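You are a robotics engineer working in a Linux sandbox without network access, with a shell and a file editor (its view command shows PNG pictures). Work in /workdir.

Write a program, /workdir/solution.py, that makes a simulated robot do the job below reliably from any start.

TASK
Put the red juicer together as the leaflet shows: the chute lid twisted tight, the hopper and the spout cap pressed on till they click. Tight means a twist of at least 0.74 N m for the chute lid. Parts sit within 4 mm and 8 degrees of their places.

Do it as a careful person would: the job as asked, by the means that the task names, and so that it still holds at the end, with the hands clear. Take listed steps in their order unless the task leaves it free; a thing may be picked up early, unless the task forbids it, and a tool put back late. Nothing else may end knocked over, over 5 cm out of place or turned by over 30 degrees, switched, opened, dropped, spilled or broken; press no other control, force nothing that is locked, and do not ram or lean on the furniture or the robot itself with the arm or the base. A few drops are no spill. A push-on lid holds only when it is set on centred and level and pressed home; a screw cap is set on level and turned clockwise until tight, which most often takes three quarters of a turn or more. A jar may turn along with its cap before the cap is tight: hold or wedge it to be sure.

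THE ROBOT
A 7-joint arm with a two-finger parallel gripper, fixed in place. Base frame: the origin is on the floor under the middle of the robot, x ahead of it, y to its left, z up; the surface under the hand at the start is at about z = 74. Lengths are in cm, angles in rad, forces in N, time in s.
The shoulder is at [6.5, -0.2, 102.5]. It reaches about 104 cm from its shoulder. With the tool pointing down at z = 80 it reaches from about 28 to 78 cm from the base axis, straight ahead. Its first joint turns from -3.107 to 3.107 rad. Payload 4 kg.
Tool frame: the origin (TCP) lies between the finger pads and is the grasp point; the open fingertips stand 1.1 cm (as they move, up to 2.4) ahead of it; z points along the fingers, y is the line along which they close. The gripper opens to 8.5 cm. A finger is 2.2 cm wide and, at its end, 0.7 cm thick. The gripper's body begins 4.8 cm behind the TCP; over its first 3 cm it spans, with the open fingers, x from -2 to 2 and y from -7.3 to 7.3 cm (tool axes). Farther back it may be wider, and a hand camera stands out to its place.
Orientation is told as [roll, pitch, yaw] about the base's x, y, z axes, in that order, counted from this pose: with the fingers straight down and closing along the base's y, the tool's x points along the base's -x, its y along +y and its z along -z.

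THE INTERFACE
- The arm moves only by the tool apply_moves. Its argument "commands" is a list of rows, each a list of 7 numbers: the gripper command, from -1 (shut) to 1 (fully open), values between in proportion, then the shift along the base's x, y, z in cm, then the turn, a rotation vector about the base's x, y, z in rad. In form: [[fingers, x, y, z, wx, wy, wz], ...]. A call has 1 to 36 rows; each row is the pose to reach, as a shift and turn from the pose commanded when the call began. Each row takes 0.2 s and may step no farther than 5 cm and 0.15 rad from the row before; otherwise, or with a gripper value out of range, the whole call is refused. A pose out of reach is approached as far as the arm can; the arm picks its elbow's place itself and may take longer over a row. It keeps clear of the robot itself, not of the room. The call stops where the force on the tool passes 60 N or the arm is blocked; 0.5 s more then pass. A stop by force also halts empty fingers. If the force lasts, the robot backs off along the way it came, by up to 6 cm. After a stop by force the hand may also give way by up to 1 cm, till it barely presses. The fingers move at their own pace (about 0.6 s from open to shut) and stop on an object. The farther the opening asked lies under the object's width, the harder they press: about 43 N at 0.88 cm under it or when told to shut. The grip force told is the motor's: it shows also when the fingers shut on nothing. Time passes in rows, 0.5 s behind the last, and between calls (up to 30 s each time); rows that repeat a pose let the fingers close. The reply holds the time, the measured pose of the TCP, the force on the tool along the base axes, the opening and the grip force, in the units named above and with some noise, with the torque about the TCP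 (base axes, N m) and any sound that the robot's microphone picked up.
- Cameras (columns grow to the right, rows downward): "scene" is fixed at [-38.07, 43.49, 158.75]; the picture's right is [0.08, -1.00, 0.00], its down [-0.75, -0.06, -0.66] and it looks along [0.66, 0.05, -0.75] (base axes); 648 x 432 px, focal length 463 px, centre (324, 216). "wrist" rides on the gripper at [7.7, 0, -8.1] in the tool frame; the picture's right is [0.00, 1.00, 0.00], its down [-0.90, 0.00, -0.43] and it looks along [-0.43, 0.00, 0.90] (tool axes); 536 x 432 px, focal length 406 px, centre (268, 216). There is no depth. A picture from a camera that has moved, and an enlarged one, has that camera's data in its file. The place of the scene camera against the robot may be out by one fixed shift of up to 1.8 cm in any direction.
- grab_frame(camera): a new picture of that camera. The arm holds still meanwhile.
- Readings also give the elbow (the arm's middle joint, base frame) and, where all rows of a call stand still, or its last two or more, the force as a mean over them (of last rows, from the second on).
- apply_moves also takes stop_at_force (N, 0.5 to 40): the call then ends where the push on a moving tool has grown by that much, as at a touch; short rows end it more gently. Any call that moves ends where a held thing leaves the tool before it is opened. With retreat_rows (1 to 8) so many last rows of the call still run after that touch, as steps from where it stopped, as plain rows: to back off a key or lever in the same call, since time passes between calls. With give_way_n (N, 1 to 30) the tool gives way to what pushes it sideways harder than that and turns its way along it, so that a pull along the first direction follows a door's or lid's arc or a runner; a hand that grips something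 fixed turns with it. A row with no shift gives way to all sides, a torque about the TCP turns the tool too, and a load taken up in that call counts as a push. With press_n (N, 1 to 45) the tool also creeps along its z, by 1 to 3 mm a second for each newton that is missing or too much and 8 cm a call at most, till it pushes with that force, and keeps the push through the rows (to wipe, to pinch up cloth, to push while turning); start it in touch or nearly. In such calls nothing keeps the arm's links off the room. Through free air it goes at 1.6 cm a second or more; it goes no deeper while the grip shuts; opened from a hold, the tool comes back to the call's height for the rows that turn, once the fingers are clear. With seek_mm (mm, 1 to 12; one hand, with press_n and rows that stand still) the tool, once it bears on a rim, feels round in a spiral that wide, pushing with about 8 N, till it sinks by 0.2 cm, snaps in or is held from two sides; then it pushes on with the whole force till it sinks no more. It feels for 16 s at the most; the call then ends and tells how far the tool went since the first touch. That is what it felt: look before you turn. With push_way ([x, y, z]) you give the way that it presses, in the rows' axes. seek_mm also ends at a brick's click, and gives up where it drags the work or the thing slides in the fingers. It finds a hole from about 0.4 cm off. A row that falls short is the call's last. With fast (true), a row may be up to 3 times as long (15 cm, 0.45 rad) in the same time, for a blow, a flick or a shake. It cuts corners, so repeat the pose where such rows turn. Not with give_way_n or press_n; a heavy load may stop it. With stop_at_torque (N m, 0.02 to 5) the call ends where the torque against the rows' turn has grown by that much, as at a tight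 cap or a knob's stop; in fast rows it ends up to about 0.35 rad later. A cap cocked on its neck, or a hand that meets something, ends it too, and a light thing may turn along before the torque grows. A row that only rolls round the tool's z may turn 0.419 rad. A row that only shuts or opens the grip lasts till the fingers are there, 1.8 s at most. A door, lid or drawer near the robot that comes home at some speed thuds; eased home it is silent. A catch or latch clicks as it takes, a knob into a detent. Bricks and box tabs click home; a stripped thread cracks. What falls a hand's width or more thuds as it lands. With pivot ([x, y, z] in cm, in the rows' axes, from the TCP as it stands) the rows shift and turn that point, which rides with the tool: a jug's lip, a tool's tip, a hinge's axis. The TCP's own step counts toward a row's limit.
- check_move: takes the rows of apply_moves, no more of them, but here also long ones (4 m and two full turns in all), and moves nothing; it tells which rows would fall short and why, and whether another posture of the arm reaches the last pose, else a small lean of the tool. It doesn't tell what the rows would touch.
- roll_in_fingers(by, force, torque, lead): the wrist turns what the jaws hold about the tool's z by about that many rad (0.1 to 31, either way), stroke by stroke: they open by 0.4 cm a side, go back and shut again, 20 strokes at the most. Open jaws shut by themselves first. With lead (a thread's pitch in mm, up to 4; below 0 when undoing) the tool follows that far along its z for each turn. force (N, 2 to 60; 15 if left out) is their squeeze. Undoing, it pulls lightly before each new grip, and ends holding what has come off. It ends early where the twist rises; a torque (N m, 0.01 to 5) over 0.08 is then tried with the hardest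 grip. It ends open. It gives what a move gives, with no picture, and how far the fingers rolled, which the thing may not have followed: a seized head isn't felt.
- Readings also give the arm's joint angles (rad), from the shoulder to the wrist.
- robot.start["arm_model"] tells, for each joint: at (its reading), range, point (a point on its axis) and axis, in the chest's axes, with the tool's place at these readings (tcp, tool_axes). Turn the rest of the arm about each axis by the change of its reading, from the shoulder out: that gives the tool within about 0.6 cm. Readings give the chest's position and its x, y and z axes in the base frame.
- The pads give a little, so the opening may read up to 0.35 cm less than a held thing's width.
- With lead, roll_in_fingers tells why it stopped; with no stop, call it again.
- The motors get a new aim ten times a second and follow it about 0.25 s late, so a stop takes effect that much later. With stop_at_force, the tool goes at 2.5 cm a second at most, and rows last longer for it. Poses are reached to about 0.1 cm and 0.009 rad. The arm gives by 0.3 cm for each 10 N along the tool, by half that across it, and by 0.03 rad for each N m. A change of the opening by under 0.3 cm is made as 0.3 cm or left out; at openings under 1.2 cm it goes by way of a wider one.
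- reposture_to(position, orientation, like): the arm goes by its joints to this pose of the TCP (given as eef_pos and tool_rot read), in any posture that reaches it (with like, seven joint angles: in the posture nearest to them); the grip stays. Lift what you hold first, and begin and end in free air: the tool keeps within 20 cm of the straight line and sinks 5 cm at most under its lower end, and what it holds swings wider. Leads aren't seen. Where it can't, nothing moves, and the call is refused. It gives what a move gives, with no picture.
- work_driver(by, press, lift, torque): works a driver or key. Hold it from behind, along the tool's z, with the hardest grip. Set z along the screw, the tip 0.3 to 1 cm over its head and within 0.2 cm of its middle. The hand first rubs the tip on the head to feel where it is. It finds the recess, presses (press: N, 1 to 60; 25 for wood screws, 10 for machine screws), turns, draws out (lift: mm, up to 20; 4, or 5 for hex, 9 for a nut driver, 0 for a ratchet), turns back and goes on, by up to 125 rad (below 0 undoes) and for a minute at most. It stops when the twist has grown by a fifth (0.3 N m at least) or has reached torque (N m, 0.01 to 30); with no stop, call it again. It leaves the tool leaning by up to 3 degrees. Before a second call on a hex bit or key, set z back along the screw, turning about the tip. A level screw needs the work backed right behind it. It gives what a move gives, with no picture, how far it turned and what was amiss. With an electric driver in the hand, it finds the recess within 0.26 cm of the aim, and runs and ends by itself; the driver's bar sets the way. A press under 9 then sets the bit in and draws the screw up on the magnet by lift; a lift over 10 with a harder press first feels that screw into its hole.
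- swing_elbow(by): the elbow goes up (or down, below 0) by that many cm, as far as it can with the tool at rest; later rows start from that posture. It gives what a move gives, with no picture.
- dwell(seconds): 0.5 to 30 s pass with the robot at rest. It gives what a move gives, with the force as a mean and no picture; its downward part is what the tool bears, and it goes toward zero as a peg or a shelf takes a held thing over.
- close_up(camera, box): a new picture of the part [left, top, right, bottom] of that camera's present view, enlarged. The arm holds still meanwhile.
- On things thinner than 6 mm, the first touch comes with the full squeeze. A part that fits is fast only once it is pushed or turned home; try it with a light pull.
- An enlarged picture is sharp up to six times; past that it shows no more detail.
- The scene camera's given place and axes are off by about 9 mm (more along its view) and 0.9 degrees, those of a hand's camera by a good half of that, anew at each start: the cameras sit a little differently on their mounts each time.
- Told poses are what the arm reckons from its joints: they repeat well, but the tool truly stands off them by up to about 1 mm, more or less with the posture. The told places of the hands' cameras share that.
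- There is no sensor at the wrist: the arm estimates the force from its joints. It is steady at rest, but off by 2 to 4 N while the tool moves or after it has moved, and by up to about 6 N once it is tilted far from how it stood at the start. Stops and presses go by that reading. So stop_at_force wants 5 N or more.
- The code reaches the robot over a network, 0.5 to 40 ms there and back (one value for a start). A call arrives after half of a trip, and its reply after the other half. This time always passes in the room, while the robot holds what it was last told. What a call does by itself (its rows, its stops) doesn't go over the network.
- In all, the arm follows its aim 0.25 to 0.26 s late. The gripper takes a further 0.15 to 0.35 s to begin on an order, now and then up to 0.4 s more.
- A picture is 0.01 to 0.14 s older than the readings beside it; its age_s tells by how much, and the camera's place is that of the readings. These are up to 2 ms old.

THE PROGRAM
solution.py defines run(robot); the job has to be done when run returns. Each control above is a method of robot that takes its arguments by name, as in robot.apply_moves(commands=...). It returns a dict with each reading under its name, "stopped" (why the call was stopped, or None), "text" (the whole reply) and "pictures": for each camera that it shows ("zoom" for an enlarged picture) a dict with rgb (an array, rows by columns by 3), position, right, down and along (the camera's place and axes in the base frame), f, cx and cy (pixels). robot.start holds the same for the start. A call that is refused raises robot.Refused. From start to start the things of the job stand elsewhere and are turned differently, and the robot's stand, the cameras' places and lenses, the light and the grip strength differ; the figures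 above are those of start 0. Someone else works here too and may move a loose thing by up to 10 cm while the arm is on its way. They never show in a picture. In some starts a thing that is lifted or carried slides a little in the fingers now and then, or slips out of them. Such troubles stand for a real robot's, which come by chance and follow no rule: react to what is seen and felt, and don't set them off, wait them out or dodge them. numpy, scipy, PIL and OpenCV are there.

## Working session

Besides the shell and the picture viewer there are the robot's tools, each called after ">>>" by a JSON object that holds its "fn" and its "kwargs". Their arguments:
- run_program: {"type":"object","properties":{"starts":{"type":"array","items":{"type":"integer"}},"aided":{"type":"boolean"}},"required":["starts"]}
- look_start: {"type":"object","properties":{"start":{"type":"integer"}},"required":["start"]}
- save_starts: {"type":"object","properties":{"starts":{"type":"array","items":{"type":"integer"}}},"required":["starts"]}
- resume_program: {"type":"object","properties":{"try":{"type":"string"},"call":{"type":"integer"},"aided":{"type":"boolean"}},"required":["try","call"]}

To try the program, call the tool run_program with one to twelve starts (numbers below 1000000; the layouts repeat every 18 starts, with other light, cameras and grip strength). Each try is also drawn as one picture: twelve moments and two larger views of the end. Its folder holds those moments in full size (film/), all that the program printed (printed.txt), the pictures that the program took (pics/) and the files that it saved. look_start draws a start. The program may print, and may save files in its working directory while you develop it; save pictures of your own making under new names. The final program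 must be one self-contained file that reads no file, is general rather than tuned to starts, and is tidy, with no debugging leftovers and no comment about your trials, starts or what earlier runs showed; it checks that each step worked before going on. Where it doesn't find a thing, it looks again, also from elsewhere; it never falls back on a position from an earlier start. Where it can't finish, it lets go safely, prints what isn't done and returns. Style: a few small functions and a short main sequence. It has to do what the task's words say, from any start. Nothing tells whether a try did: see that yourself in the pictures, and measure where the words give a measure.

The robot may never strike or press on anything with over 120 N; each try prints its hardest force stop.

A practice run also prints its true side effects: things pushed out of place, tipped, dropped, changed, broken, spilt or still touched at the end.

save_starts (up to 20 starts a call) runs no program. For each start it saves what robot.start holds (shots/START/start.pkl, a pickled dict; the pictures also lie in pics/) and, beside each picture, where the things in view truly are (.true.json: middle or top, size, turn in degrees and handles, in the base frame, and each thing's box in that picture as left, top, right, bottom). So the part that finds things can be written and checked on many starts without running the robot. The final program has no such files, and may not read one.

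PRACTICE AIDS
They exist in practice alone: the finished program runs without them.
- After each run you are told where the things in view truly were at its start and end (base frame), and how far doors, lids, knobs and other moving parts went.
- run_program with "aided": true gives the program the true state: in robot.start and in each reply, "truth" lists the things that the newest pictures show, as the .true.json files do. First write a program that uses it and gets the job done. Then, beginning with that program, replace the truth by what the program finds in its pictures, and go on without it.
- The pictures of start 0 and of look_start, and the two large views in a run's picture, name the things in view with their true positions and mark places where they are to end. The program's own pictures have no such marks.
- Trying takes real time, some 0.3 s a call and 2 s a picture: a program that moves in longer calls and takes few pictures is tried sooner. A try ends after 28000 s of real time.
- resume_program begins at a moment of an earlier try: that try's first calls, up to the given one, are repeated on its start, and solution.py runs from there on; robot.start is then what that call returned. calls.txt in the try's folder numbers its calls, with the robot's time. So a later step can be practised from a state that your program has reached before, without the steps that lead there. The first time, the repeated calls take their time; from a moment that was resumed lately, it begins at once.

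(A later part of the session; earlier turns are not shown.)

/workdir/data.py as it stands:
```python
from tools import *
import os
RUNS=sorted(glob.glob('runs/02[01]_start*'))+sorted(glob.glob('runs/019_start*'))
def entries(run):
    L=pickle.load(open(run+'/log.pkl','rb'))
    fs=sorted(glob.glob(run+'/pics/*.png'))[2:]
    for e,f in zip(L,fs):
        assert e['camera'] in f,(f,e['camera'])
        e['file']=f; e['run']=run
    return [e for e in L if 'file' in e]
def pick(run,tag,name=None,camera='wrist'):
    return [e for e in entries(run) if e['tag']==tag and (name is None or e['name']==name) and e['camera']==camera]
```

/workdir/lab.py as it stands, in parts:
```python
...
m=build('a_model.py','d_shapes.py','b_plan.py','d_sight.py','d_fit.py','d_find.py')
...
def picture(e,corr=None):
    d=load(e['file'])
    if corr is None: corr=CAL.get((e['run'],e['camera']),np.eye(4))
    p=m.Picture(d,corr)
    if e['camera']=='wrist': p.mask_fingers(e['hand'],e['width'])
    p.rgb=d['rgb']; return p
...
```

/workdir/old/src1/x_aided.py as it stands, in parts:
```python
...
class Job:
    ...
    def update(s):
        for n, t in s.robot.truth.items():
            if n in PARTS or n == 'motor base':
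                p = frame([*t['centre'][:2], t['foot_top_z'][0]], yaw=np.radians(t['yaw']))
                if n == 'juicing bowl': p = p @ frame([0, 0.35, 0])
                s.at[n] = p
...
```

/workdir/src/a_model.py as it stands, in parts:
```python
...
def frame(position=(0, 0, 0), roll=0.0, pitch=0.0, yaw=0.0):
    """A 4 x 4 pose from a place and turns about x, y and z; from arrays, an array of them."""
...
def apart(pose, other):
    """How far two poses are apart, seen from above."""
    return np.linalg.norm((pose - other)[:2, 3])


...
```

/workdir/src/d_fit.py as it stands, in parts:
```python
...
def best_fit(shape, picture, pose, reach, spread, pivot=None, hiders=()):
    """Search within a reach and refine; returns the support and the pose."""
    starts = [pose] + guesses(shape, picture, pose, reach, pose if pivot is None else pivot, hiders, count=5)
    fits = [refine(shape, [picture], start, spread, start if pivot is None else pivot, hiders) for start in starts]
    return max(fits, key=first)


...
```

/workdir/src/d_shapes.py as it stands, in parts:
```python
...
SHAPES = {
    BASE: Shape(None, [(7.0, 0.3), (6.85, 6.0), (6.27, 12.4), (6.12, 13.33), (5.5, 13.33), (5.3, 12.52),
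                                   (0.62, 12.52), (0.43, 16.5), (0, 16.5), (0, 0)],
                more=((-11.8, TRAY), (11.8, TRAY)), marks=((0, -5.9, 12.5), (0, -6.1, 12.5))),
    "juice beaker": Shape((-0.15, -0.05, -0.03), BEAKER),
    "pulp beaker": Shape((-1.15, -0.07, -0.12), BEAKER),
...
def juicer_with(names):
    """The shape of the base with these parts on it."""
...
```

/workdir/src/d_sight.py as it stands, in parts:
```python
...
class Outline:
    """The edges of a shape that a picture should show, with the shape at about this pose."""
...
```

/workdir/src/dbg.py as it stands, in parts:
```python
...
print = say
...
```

View /workdir/pics/v.png

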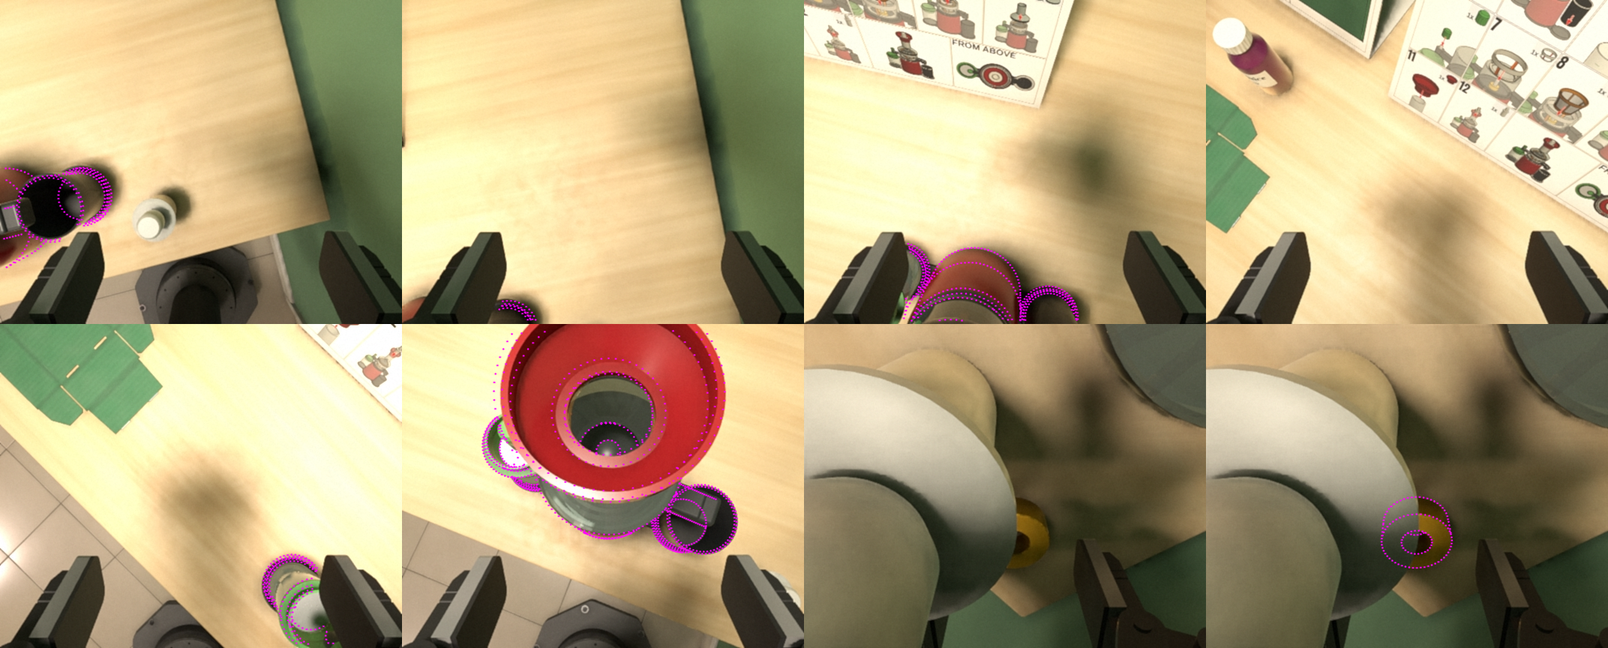

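```bash
cd /workdir && awk '/===== food pusher/{f=1} f' runs/024_start55/log.txt | grep -v apply | cut -c1-130 | sed -n 6,50p; grep -n -B12 -A3 "pulp beaker is not where" runs/024_start57/log.txt | cut -c1-150 | head -30
```

```text
 #325 picture 83 fit set_in grip look
   fit food pusher 0.63 miss [0.06 0.04 0.13] yaw 0 tilt 0
Trying again: the part has slipped out of the fingers.
 #332 picture 84 find_again views_round view look
 #334 picture 85 find_again views_round view look
 #338 picture 86 find_again views_round view look
 #340 picture 87 find_again views_round view look
 #342 picture 88 find_again views_round view look
 #344 picture 89 find_again views_round view look
   juicer None
 #346 picture 90 take_stock views_round view look
 #351 picture 91 take_stock views_round view look
 #354 picture 92 take_stock views_round view look
 #356 picture 93 take_stock views_round view look
 #359 picture 94 take_stock views_round view look
 #361 picture 95 take_stock views_round view look
   juicer None
Trying again: the motor base is nowhere to be seen.
 #367 picture 96 find_again views_round view look
 #369 picture 97 find_again views_round view look
 #372 picture 98 find_again views_round view look
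 #376 picture 99 find_again views_round view look
 #379 picture 100 find_again views_round view look
 #382 picture 101 find_again views_round view look
   juicer None
 #387 picture 102 take_stock views_round view look
 #390 picture 103 take_stock views_round view look
 #394 picture 104 take_stock views_round view look
 #398 picture 105 take_stock views_round view look
 #401 picture 106 take_stock views_round view look
 #403 picture 107 take_stock views_round view look
   juicer None
Trying again: the motor base is nowhere to be seen.
 #410 picture 108 find_again views_round view look
 #415 picture 109 find_again views_round view look
 #420 picture 110 find_again views_round view look
 #423 picture 111 find_again views_round view look
 #428 picture 112 find_again views_round view look
 #431 picture 113 find_again views_round view look
   juicer None
 #433 picture 114 take_stock views_round view look
 #435 picture 115 take_stock views_round view look
 #438 picture 116 take_stock views_round view look
 #440 picture 117 take_stock views_round view look
 #444 picture 118 take_stock views_round view look
84-   fit motor base 0.50 miss [ 0.01 -0.22  0.05] yaw 1 tilt 0
85-===== pulp beaker t 108.9 cpu 84
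86- #56 apply 10 [46.14, 48.6, 90.68] [0.001, 0.0, 2.559] F [0.0, 1.5, -0.6] T [-0.23, -0.06, -0.01] w 8.53 0.1 q 1.0 0.9 0.3 0.9 -0.2 1.3 -1.3 
87- #57 apply 1 [46.13, 48.75, 90.8] [0.0, 0.003, 2.559] F [1.7, 0.5, -1.0] T [-0.09, 0.12, -0.12] w 8.53 0.0 q 1.0 0.9 0.3 0.9 -0.2 1.3 -1.3 
88- #58 picture 19 set_in grasp locate look
89-   fit pulp beaker 0.74 miss [ 0.01 -0.04 -0.09] yaw 0 tilt 0
90- #59 apply 3 [46.16, 48.64, 85.7] [-0.004, -0.003, 2.557] F [1.9, 0.1, -0.6] T [-0.05, 0.25, 0.04] w 8.53 0.1 q 1.0 0.9 0.3 1.0 -0.2 1.2 -1.3 
91- #60 apply 1 [46.03, 48.68, 85.59] [0.004, 0.004, 2.558] F [1.6, 0.5, -1.2] T [-0.08, 0.28, 0.0] w 8.53 0.1 q 1.0 0.9 0.3 1.0 -0.2 1.2 -1.3 
92- #61 apply 1 [46.17, 48.69, 85.55] [-0.003, -0.003, 2.567] F [1.7, 0.8, -0.7] T [-0.1, 0.23, -0.06] w 8.53 0.1 q 1.0 0.9 0.3 1.0 -0.2 1.2 -1.3 
93- #62 apply 1 [46.16, 48.69, 85.56] [-0.004, -0.002, 2.557] F [1.7, 0.9, -0.9] T [-0.1, 0.23, -0.05] w 8.53 0.1 q 1.0 0.9 0.3 1.0 -0.2 1.2 -1.3 
94- #63 picture 20 set_in grasp locate look
95-   fit pulp beaker 0.01 miss [-2.42  6.66 -0.05] yaw 0 tilt 0
96:Trying again: the pulp beaker is not where it should be.
97- #64 apply 3 [46.16, 48.69, 85.55] [-0.004, -0.002, 2.558] F [1.7, 0.9, -0.8] T [-0.1, 0.23, -0.05] w 8.53 0.1 q 1.0 0.9 0.3 1.0 -0.2 1.2 -1.3 ['me
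98- #65 apply 8 [46.09, 48.62, 96.0] [0.005, -0.002, 2.557] F [0.7, 0.3, -1.4] T [-0.19, 0.0, -0.15] w 8.53 0.0 q 1.0 0.9 0.3 0.8 -0.2 1.5 -1.4 
99- #66 apply 15 [46.4, 23.89, 109.44] [-0.004, 0.405, -2.609] F [1.4, -0.7, -2.2] T [0.08, 0.06, 0.03] w 8.53 0.1 q 0.6 0.1 0.1 1.7 -0.0 1.0 0.0 
```

```bash
cd /workdir && export OMP_NUM_THREADS=1 OPENBLAS_NUM_THREADS=1 && cat > t13.py <<'E'
from lab import *
from multiprocessing import Pool
def work(r):
    out=[]; known={}
    for e in entries(r):
        known.update(e['truth'])
        if e['tag'][-3:-1]==['grasp','locate']:
            p=picture(e,e['correction']); at=e['at']
            things={n:(m.SHAPES[n],q) for n,q in at.items() if n!=m.BASE and n not in e['fitted']}
            things[m.BASE]=(m.juicer_with(e['fitted']),at[m.BASE])
            for n,(sh,q) in things.items():
                if n==e['name']: continue
                t0=time.time()
                hid=[v for k,v in things.items() if k!=n]
                o=m.Outline(p,sh,q,hid)
                if len(o.points)<25: continue
                s,f=m.best_fit(sh,p,q,(0.2,0.2,0,0,0,0),(0.2,0.2,0.03,0,0,0.01),hiders=hid)
                rng=np.random.default_rng(e['call']); a=rng.uniform(0,6.3); d=rng.uniform(3,10)
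                q2=m.frame((d*np.cos(a),d*np.sin(a),0))@q; o2=m.Outline(p,sh,q2,hid)
                s2=m.best_fit(sh,p,q2,(0.2,0.2,0,0,0,0),(0.2,0.2,0.03,0,0,0.01),hiders=hid)[0]
                err=np.hypot(*(q[:2,3]-known[n]['centre'][:2])) if n in known else -1
                out.append((r[5:],e['call'],n,len(o.points),o.whole,s,m.apart(f,q),err,len(o2.points),o2.whole,s2,time.time()-t0))
    return out
if __name__=='__main__':
    with Pool(2) as P: R=sum(P.map(work,[r for r in sorted(glob.glob('runs/02[234]*')) if '56' not in r],1),[])
    pickle.dump(R,open('t13.pkl','wb'))
    print(len(R),np.mean([x[-1] for x in R]))
    for x in sorted(R,key=lambda x:x[5])[:45]: print(*x[:5],'s %.2f moved %.2f err %.2f'%x[5:8])
    print('displaced',np.quantile([x[10] for x in R if x[8]>60],[.5,.75,.9,.95,.99]).round(2))
E
time python t13.py
```

```text
Still running in the background as job /tmp/bash_jobs.1000/21dec884f326 (pid 7409).
```

```bash
cd /workdir; J=/tmp/bash_jobs.1000/21dec884f326; for i in $(seq 1 55); do [ -f $J/rc ] && break; sleep 10; done; cat $J/rc $J/stdout $J/stderr; ps aux | grep t13 | head -4
```

```text
0
882 1.6857606937555498
023_start40 50 motor base 150 1248 s -0.00 moved 0.20 err 4.18
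022_start36 45 motor base 44 932 s 0.00 moved 0.00 err 0.11
022_start36 93 chute lid 27 282 s 0.00 moved 0.00 err 0.14
022_start36 93 motor base 78 904 s 0.00 moved 0.00 err 0.11
022_start36 130 motor base 77 904 s 0.00 moved 0.00 err 0.12
022_start36 160 motor base 74 898 s 0.00 moved 0.00 err 0.17
022_start36 195 wiper cage 31 528 s 0.00 moved 0.00 err 0.09
022_start36 199 motor base 86 1159 s 0.00 moved 0.00 err 0.17
022_start36 227 motor base 69 837 s 0.00 moved 0.00 err 0.17
022_start36 269 motor base 29 1232 s 0.00 moved 0.00 err 0.17
022_start39 76 motor base 25 1175 s 0.00 moved 0.00 err 0.15
022_start39 165 motor base 80 842 s 0.00 moved 0.00 err 0.15
022_start39 188 motor base 45 1082 s 0.00 moved 0.00 err 0.15
022_start39 201 motor base 33 913 s 0.00 moved 0.00 err 0.15
023_start37 40 motor base 77 892 s 0.00 moved 0.00 err 0.09
023_start37 97 chute lid 66 723 s 0.00 moved 0.00 err 0.03
023_start37 167 cone strainer 33 621 s 0.00 moved 0.00 err 0.14
023_start37 167 motor base 50 694 s 0.00 moved 0.00 err 0.09
023_start38 60 motor base 63 1062 s 0.00 moved 0.00 err 0.02
023_start38 78 motor base 117 1194 s 0.00 moved 0.00 err 0.02
023_start38 238 motor base 82 1424 s 0.00 moved 0.00 err 0.01
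023_start38 273 motor base 81 851 s 0.00 moved 0.00 err 0.01
023_start38 288 motor base 121 1311 s 0.00 moved 0.00 err 0.01
023_start40 140 motor base 28 727 s 0.00 moved 0.00 err 0.09
023_start40 158 chute lid 50 657 s 0.00 moved 0.00 err 0.15
023_start40 179 wiper cage 39 441 s 0.00 moved 0.00 err 0.02
023_start40 179 motor base 50 758 s 0.00 moved 0.00 err 0.09
023_start40 196 motor base 48 997 s 0.00 moved 0.00 err 0.09
023_start40 247 motor base 109 1425 s 0.00 moved 0.00 err 0.09
023_start40 250 motor base 38 1189 s 0.00 moved 0.00 err 0.09
023_start40 280 motor base 116 1428 s 0.00 moved 0.00 err 0.09
023_start40 282 motor base 48 1191 s 0.00 moved 0.00 err 0.09
023_start41 41 cone strainer 73 736 s 0.00 moved 0.00 err 0.09
023_start41 119 cone strainer 27 611 s 0.00 moved 0.00 err 0.09
023_start41 137 wiper cage 33 568 s 0.00 moved 0.00 err 0.07
023_start41 139 motor base 80 1155 s 0.00 moved 0.00 err 0.02
023_start41 173 motor base 84 851 s 0.00 moved 0.00 err 0.02
023_start41 194 motor base 40 1278 s 0.00 moved 0.00 err 0.02
023_start41 216 motor base 77 1574 s 0.00 moved 0.00 err 0.02
023_start42 44 motor base 75 820 s 0.00 moved 0.00 err 0.02
023_start42 62 motor base 102 1109 s 0.00 moved 0.00 err 0.02
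023_start42 101 chute lid 65 751 s 0.00 moved 0.00 err 0.05
023_start42 149 motor base 59 1517 s 0.00 moved 0.00 err 0.02
023_start42 181 motor base 51 865 s 0.00 moved 0.00 err 0.02
023_start43 323 motor base 100 1046 s 0.00 moved 0.00 err 0.12
displaced [0.01 0.03 0.06 0.08 0.12]

real	15m50.713s
user	28m17.824s
sys	0m50.713s
agent     7553  0.0  0.0   4320  2660 ?        S    17:37   0:00 grep t13
```

```bash
cd /workdir && cat build.sh && wc -l src/* && cat src/a_model.py src/d_shapes.py src/b_plan.py
```

```text
cd /workdir/src && cat a_model.py d_shapes.py b_plan.py c_arm.py d_sight.py d_fit.py d_find.py e_eye.py f_job.py "$@" > ../solution.py
  118 src/a_model.py
  153 src/b_plan.py
   86 src/c_arm.py
   97 src/d_find.py
   80 src/d_fit.py
   60 src/d_shapes.py
  165 src/d_sight.py
   66 src/dbg.py
   40 src/e_eye.py
   44 src/e_stub.py
  282 src/f_job.py
   21 src/y.py
 1212 total
"""Put the red juicer together as its leaflet shows. Lengths in cm, angles in rad."""
from contextlib import suppress
from dataclasses import dataclass
from functools import cache
from itertools import product
from operator import itemgetter

import cv2
import numpy as np
from scipy.ndimage import binary_opening, gaussian_filter, label, maximum_filter
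from scipy.optimize import least_squares
from scipy.spatial.transform import Rotation

# ---------------------------------------------------------------- the juicer

TABLE = 74.0
BASE, BOWL = "motor base", "juicing bowl"


@dataclass
class Grasp:
    """How a part is held: across its axis, or by its wall where an offset is given."""
    top: float            # height of the upper end of the contact
    depth: float          # how far the fingers reach down from there
    width: float          # opening that is read when they hold
    play: float           # how much wider they open to come near
    offset: float = 0.0   # radius of the wall
    lean: float = 0.0     # slope of the wall
    squeeze: float = 0.0  # opening asked for the hold


@dataclass
class Step:
    """Where a part goes."""
    parent: str
    place: tuple          # of its foot, in the parent's frame
    grasp: Grasp
    turns: int = 36       # in how many ways round it fits
    drop: float = 0.0     # let go this much higher, as the fingers do not fit into the bowl


STEPS = {
    "juice beaker": Step(BASE, (-11.8, 0, 0.6), Grasp(9.5, 3.0, 7.9, 0.6)),
    "pulp beaker": Step(BASE, (11.8, 0, 0.6), Grasp(9.5, 3.0, 7.9, 0.6)),
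    "froth sieve": Step("juice beaker", (0, 0, 7.9), Grasp(3.1, 1.1, 7.2, 1.3)),
    "shaft seal": Step(BASE, (0, 0, 12.5), Grasp(1.4, 1.15, 3.0, 2.0, squeeze=2.87)),
    "juicing bowl": Step(BASE, (0, 0, 12.5), Grasp(7.2, 3.0, 0.45, 2.3, offset=5.74), turns=1),
    "spout cap": Step("juicing bowl", (-10.4, 0, 3.0), Grasp(1.8, 1.45, 2.35, 1.9)),
    "wiper cage": Step("juicing bowl", (0, 0, 1.1), Grasp(5.0, 0.9, 0.5, 2.0, offset=5.12), turns=2, drop=2.15),
    "cone strainer": Step("juicing bowl", (0, 0, 1.1), Grasp(5.6, 0.9, 0.5, 1.8, offset=4.23, lean=0.26), drop=1.4),
    "screw auger": Step(BASE, (0, 0, 14.0), Grasp(8.6, 2.1, 1.9, 2.6)),
    "chute lid": Step("juicing bowl", (0, 0, 6.3), Grasp(11.2, 3.6, 5.5, 2.1)),
    "feed hopper": Step("chute lid", (0, 0, 10.1), Grasp(4.4, 1.0, 0.5, 1.6, offset=4.87)),
    "food pusher": Step("feed hopper", (0, 0, -5.4), Grasp(11.0, 2.9, 3.0, 2.5)),
}

# The room that each part takes up, as upright posts: place along its x, radius, height.
POSTS = {
    BASE: [(0, 6.9, 13.3), (0, 0.7, 16.5), (-11.8, 4.3, 1.0), (11.8, 4.3, 1.0)],
    "juice beaker": [(0, 4.0, 9.5)],
    "pulp beaker": [(0, 4.0, 9.5)],
    "froth sieve": [(0, 4.35, 3.1)],
    "shaft seal": [(0, 1.6, 1.4)],
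    "juicing bowl": [(0, 5.9, 7.2), (-10.4, 1.2, 4.2), (-7.5, 1.1, 2.9), (7.5, 2.0, 4.0), (10, 2.0, 4.0)],
    "spout cap": [(0, 1.25, 2.1)],
    "wiper cage": [(0, 5.35, 5.0)],
    "cone strainer": [(0, 4.45, 5.6)],
    "screw auger": [(0, 3.75, 6.0), (0, 1.0, 8.8)],
    "chute lid": [(0, 6.3, 2.0), (0, 4.5, 3.3), (0, 2.7, 11.2)],
    "feed hopper": [(0, 5.1, 4.4)],
    "food pusher": [(0, 2.8, 7.6), (0, 1.5, 11.2)],
}


class Trouble(Exception):
    """A step did not go as it should."""


# ---------------------------------------------------------------- poses

UP = np.array([0.0, 0.0, 1.0])
FINGERS_DOWN = np.diag([-1.0, 1.0, -1.0, 1.0])
TURNS = np.arange(36) * np.pi / 18
first = itemgetter(0)


def frame(position=(0, 0, 0), roll=0.0, pitch=0.0, yaw=0.0):
    """A 4 x 4 pose from a place and turns about x, y and z; from arrays, an array of them."""
    angles = np.stack(np.broadcast_arrays(roll, pitch, yaw), -1)
    pose = np.tile(np.eye(4), np.broadcast_shapes(np.shape(position)[:-1], angles.shape[:-1]) + (1, 1))
    pose[..., :3, :3] = Rotation.from_euler("xyz", angles.reshape(-1, 3)).as_matrix().reshape(angles.shape + (3,))
    pose[..., :3, 3] = position
    return pose


def raised(pose, by):
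    return frame(by * UP) @ pose


def backed(hand, by):
    return hand @ frame(-by * UP)


def placed(pose, points):
    return np.asarray(points) @ pose[:3, :3].T + pose[:3, 3]


def heading(pose):
    return np.arctan2(pose[1, 0], pose[0, 0])


def apart(pose, other):
    """How far two poses are apart, seen from above."""
    return np.linalg.norm((pose - other)[:2, 3])


def unit(vectors):
    return vectors / np.linalg.norm(vectors, axis=-1, keepdims=True)


@dataclass
class Shape:
    """What a part looks like."""
    tint: tuple           # against the table: brightness, red over green, green over blue, as logarithms
    section: list         # of the body that is turned about its axis, as (radius, height)
    more: tuple = ()      # further such bodies, each as its place along x and its section
    edges: tuple = ()     # straight ones, from end to end
    marks: tuple = ()     # red or orange points that tell which way round it stands

    def bodies(self):
        return [(0, self.section), *self.more]


BEAKER = [(3.58, 0.2), (4.0, 9.5), (3.75, 9.5), (3.35, 0.4), (0, 0.4), (0, 0)]
TRAY = [(4.36, 0.1), (4.33, 1.0), (4.08, 1.0), (3.85, 0.55), (0, 0.55), (0, 0)]
SHAPES = {
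    BASE: Shape(None, [(7.0, 0.3), (6.85, 6.0), (6.27, 12.4), (6.12, 13.33), (5.5, 13.33), (5.3, 12.52),
                                   (0.62, 12.52), (0.43, 16.5), (0, 16.5), (0, 0)],
                more=((-11.8, TRAY), (11.8, TRAY)), marks=((0, -5.9, 12.5), (0, -6.1, 12.5))),
    "juice beaker": Shape((-0.15, -0.05, -0.03), BEAKER),
    "pulp beaker": Shape((-1.15, -0.07, -0.12), BEAKER),
    "froth sieve": Shape((-0.22, -0.17, -0.02),
                         [(4.3, 1.9), (3.5, 1.9), (3.6, 3.1), (3.3, 3.1), (2.86, 0.1), (0, 0.1), (0, 0), (3.1, 0)]),
    "shaft seal": Shape((-0.5, 0.1, 0.63), [(1.59, 0.05), (1.59, 1.39), (0.69, 1.39), (0.72, 0)]),
    "juicing bowl": Shape(
        (-0.5, -0.06, -0.04), [(5.3, 0), (5.87, 1.3), (5.9, 7.2), (5.56, 7.2), (5.54, 1.15), (1.7, 1.12), (1.68, 0.2)],
        more=((-10.4, [(1.12, 1.0), (1.2, 3.0), (0.48, 3.0), (0.38, 4.15), (0, 4.15), (0, 1.0)]),),
        edges=tuple(((x, sign * y, z), (far_x, sign * y, far_z)) for sign in (1, -1)
                    for x, far_x, y, z, far_z in ((6.3, 11.3, 1.5, 3.05, 2.65), (-6.3, -9.0, 0.88, 2.35, 2.35)))),
    "spout cap": Shape((-0.4, -0.39, 0.18), [(1.15, 0.05), (1.19, 1.8), (0.9, 2.12), (0, 2.12), (0, 0)]),
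    "wiper cage": Shape((-0.2, -0.06, -0.1), [(5.35, 3.45), (5.35, 5.0), (4.94, 5.0), (4.94, 3.45)],
                        more=((0, [(4.65, 0), (4.71, 0.5), (3.79, 0.5), (3.87, 0)]),),
                        marks=tuple((0, y, z) for y in (4.7, -4.7) for z in (1.2, 2.0, 2.8))),
    "cone strainer": Shape((-0.43, 0.16, 0.25), [(4.33, 4.83), (4.56, 5.8), (4.2, 5.8), (3.98, 4.83)],
                           more=((0, [(3.0, 0), (3.2, 1.0), (2.88, 1.0), (2.72, 0.42), (1.72, 0.42), (1.74, 0)]),)),
    "screw auger": Shape((-1.0, -0.1, -0.15), [(2.33, 0), (3.74, 5.0), (0.98, 6.35), (0.94, 8.55), (0, 8.8), (0, 0)]),
    "chute lid": Shape((-0.53, -0.09, -0.06),
                       [(6.38, 0.2), (6.43, 1.35), (2.79, 4.25), (2.8, 11.2), (2.4, 11.2), (2.4, 3.6), (5.9, 0)]),
    "feed hopper": Shape((-0.73, 0.49, -0.18),
                         [(3.06, 0), (5.0, 3.0), (5.04, 4.4), (4.68, 4.4), (4.7, 3.2), (3.01, 1.6), (2.35, 1.4), (2.85, 0)]),
    "food pusher": Shape((-0.1, -0.11, -0.13),
                         [(2.22, 0.25), (2.25, 7.0), (2.8, 7.45), (1.5, 8.25), (1.5, 10.85), (1.2, 11.2), (0, 11.2), (0, 0)]),
}


def place_on_base(name):
    return np.zeros(3) if name == BASE else place_on_base(STEPS[name].parent) + STEPS[name].place


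def juicer_with(names):
    """The shape of the base with these parts on it."""
    base = SHAPES[BASE]
    more, edges = list(base.more), []
    for name in names:
        place = place_on_base(name)
        more += [(x + place[0], [(r, z + place[2]) for r, z in section]) for x, section in SHAPES[name].bodies()]
        edges += [place + ends for ends in SHAPES[name].edges]
    return Shape(None, base.section, more, edges, base.marks)


# ---------------------------------------------------------------- reach and clearance

SHOULDER = np.array([6.0, 0.0, 102.5])
UPPER_ARM, FOREARM, WRIST_TO_TCP = 42.1, 31.4, 30.95


def tip_ahead(width):
    """How far the fingertips stand ahead of the TCP at this opening."""
    return 2.4 - 1.3 * (width / 8.5) ** 2


def wrist_and_forearm(hands):
    """For tool poses: the wrist's place from the shoulder, and the forearm's direction with the elbow up."""
    wrist = hands[..., :3, 3] - WRIST_TO_TCP * hands[..., :3, 2] - SHOULDER
    span = np.linalg.norm(wrist, axis=-1, keepdims=True)
    droop = np.arccos(np.clip((span ** 2 + FOREARM ** 2 - UPPER_ARM ** 2) / (2 * span * FOREARM), -1, 1))
    slope = np.arcsin(wrist[..., 2:] / span) - droop
    return wrist, np.cos(slope) * unit(wrist * [1, 1, 0]) + np.sin(slope) * UP


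def reachable(hands, spare=1.0):
    """Whether the arm gets to these tool poses with its joints clear of their ends, by a margin from 0 to 1."""
    wrist, forearm = wrist_and_forearm(hands)
    bend = np.arccos((forearm * hands[..., :3, 2]).sum(-1))
    hinge = unit(np.cross(forearm, hands[..., :3, 2]))
    roll = np.arccos(np.clip(-(hinge * hands[..., :3, 1]).sum(-1), -1, 1))
    span, away = np.linalg.norm(wrist, axis=-1), np.linalg.norm(wrist[..., :2], axis=-1)
    margins = [(72.7 - span) / 1.2, (span - 25) / 2, (away - 15) / 2, (bend - 0.2) / 0.15, (2.0 - bend) / 0.08, (2.75 - roll) / 0.15]
    return np.min(margins, 0) > spare


def hand_balls(width):
    """The hand, its camera and the wrist as balls (x, y, z, radius) in the tool frame."""
    side, tip = width / 2, tip_ahead(width)
    half = [(0.5, side + 0.4, tip - 0.7, 0.7), (-0.5, side + 0.4, tip - 0.7, 0.7),
            (0, side + 0.4, tip - 2.4, 1.2), (0, side + 1.3, tip - 5.2, 2.0),
            (0, 4.6 + side / 6, -7.0, 2.0), (6.0, 2.5, -16.0, 2.6)]
    middle = [(0, 0, -8.0, 3.2), (8.3, 0, -9.4, 2.3), (-5.3, 0, -11.5, 2.3)]
    middle += [(0, 0, -back, 4.6) for back in (13, 19, 25, 31)]
    return np.array(half + [(x, -y, z, r) for x, y, z, r in half] + middle)


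def laden_balls(name, grip):
    """The balls of the hand and of the foot of the part that it holds."""
    foot = [(x + (radius - 1) * np.cos(a), (radius - 1) * np.sin(a), 1.0)
            for x, radius, _ in POSTS[name] for a in TURNS[::3 if radius > 3 else 9]]
    foot = np.c_[placed(np.linalg.inv(grip), foot), np.ones(len(foot))]
    return np.vstack([hand_balls(STEPS[name].grasp.width), foot])


def clearance(hands, balls, posts):
    """For each tool pose: the least gap of the balls and the forearm to upright posts (x, y, radius, top)."""
    wrist, forearm = wrist_and_forearm(hands)
    arm = (SHOULDER + wrist)[..., None, :] - np.array([[8.0], [16], [24], [32]]) * forearm[..., None, :]
    centres = np.einsum("...ij,bj->...bi", hands[..., :3, :3], balls[:, :3]) + hands[..., None, :3, 3]
    x, y, z = np.moveaxis(np.concatenate([centres, arm], -2), -1, 0)[..., None]
    beside, above = np.hypot(x - posts[:, 0], y - posts[:, 1]) - posts[:, 2], z - posts[:, 3]
    gaps = np.hypot(beside.clip(0), above.clip(0)) + np.maximum(beside, above).clip(None, 0)
    return (gaps.min(-1, initial=99) - np.r_[balls[:, 3], [5.5] * 4]).min(-1)


def coordinates(hands):
    """Place, roll, pitch and yaw of tool poses; the yaw is counted within the wrist's range."""
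    angles = Rotation.from_matrix((hands @ FINGERS_DOWN)[..., :3, :3]).as_euler("xyz")
    wrist, _ = wrist_and_forearm(hands)
    bearing = np.arctan2(wrist[..., 1], wrist[..., 0])
    angles[..., 2] = bearing - (bearing - angles[..., 2]) % (2 * np.pi)
    return np.concatenate([hands[..., :3, 3], angles], -1)


def poses(coords):
    """The reverse of coordinates."""
    return frame(coords[..., :3], *np.moveaxis(coords[..., 3:], -1, 0)) @ FINGERS_DOWN


def route(start, goal, balls, posts, walls, spare=1.0):
    """Tool poses that go up, straight across and down, as low as clears everything; or None."""
    begin, last = coordinates(start), coordinates(goal)
    share = np.linspace(0, 1, 25)
    heights = np.arange(min(begin[2], last[2]), 130, 1.0)
    options = []
    for early, late in ((0, 1), (0.4, 1), (0, 0.6), (0.8, 1), (0, 0.2), (0.4, 0.6)):
        line = begin + share[:, None] * (last - begin)
        line[:, 3:] = begin[3:] + np.clip((share - early) / (late - early), 0, 1)[:, None] * (last - begin)[3:]
        grid = np.repeat(line[:, None], len(heights), 1)
        grid[..., 2] = heights
        lowest = np.where(clearance(poses(grid), balls, posts) < 1.5, heights + 1, heights[0]).max(1)
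        lowest[[0, -1]] = np.maximum(lowest[[0, -1]], line[[0, -1], 2])
        lowest = np.maximum.reduce([lowest, np.r_[0, lowest[:-1]], np.r_[lowest[1:], 0]])
        line[:, 2] = np.minimum(np.maximum.accumulate(lowest), np.maximum.accumulate(lowest[::-1])[::-1])
        hands = poses(line)
        if reachable(hands, spare)[2:].all():
            gaps = clearance(hands, balls, walls)
            squeeze = min(3.0, gaps[0], gaps[-1]) - gaps.min()
            options.append((squeeze, [*hands, goal]))
            if squeeze < 0.3:
                break
    return min(options, key=first)[1] if options else None


def grip_pose(grasp, yaw, pitch=0.0, side=1):
    """The tool's pose in the frame of the part that it holds."""
    depth = (grasp.depth - 1.1 * abs(np.sin(pitch))) / np.cos(pitch)
    contact = frame((0, side * grasp.offset, grasp.top), roll=-side * grasp.lean)
    return backed(frame(yaw=yaw) @ contact @ frame(pitch=pitch) @ FINGERS_DOWN, tip_ahead(grasp.width) - depth)


def rating(ways, balls, posts, walls):
    """The cost of each of several ways (pose along the way, way, 4, 4): low where there is room."""
    gap = clearance(ways, balls, posts).min(0)
    cost = -gap.clip(None, 2.5) - clearance(ways, balls, walls).min(0).clip(-6, 4)
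    return np.where(reachable(ways).all(0) & (gap > 0.3), cost, np.inf)


def spouts_aside(grips):
    """How far aside of the wrist camera's view the bowl's spouts are, which tell how it is turned."""
    spouts = np.linalg.inv(grips) @ np.transpose([(9, 0, 3, 1), (-9, 0, 3, 1)])
    return np.where(spouts[:, 0] > 0, abs(spouts[:, 1]), 9).min(1).clip(3, 9)


def grip_options(name, pose, seat, rise, posts, posts_at_seat, walls):
    """Pairs of a grip and the seat turned to suit it, best first."""
    step, options = STEPS[name], []
    grasp = step.grasp
    fits = (np.arange(36)[:, None] - np.arange(36)) % (36 // step.turns) == 0
    if name == BOWL:
        fits &= abs(np.cos(TURNS))[:, None] > 0.6
    for pitch in np.radians(np.arange(-36, 43, 6)):
        for side in (1, -1) if grasp.offset else (1,):
            grips = grip_pose(grasp, TURNS, pitch, side)
            take, put = pose @ grips, raised(seat, step.drop) @ grips
            balls = hand_balls(grasp.width + grasp.play)
            to_take = rating(np.array([take, backed(take, 4), backed(take, 9), raised(take, 14)]), balls, posts, walls)
            to_put = rating(np.array([put, raised(put, rise + 1), raised(backed(put, 7), 2)]), balls, posts_at_seat, walls)
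            to_take += 0.7 * (name == BOWL) * spouts_aside(grips)
            yaw_take, yaw_put = coordinates(take)[:, 5], coordinates(put)[:, 5]
            cost = (to_take + 0.15 * abs(yaw_take + 2.3))[:, None] + to_put + 0.15 * abs(yaw_put + 2.3)
            cost += 8 * abs(pitch) + 0.3 * abs(yaw_take[:, None] - yaw_put)
            options += [(cost[i, j], grips[i], TURNS[j] - TURNS[i]) for i, j in np.argwhere(fits & np.isfinite(cost))]
    return [(grip, seat @ frame(yaw=turn)) for _, grip, turn in sorted(options, key=first)[:40]]


def viewpoint(mount, target, distance, posts, walls, yaw, pitch):
    """A free tool pose, near this yaw and pitch, whose camera looks at the target from that far."""
    yaws, pitches = (grid.ravel() for grid in np.meshgrid(TURNS - np.pi, np.arange(-0.2, 1.1, 0.1)))
    hands = frame(pitch=pitches, yaw=yaw + yaws) @ FINGERS_DOWN
    hands[:, :3, 3] = target - (hands @ mount @ [0, 0, distance, 1])[:, :3]
    cost = rating(hands[None], hand_balls(8.5), posts, walls) + 2 * abs(yaws) + 6 * abs(pitches - pitch)
    if np.isinf(cost.min()):
        raise Trouble("there is no place to look from")
    return hands[cost.argmin()]
```

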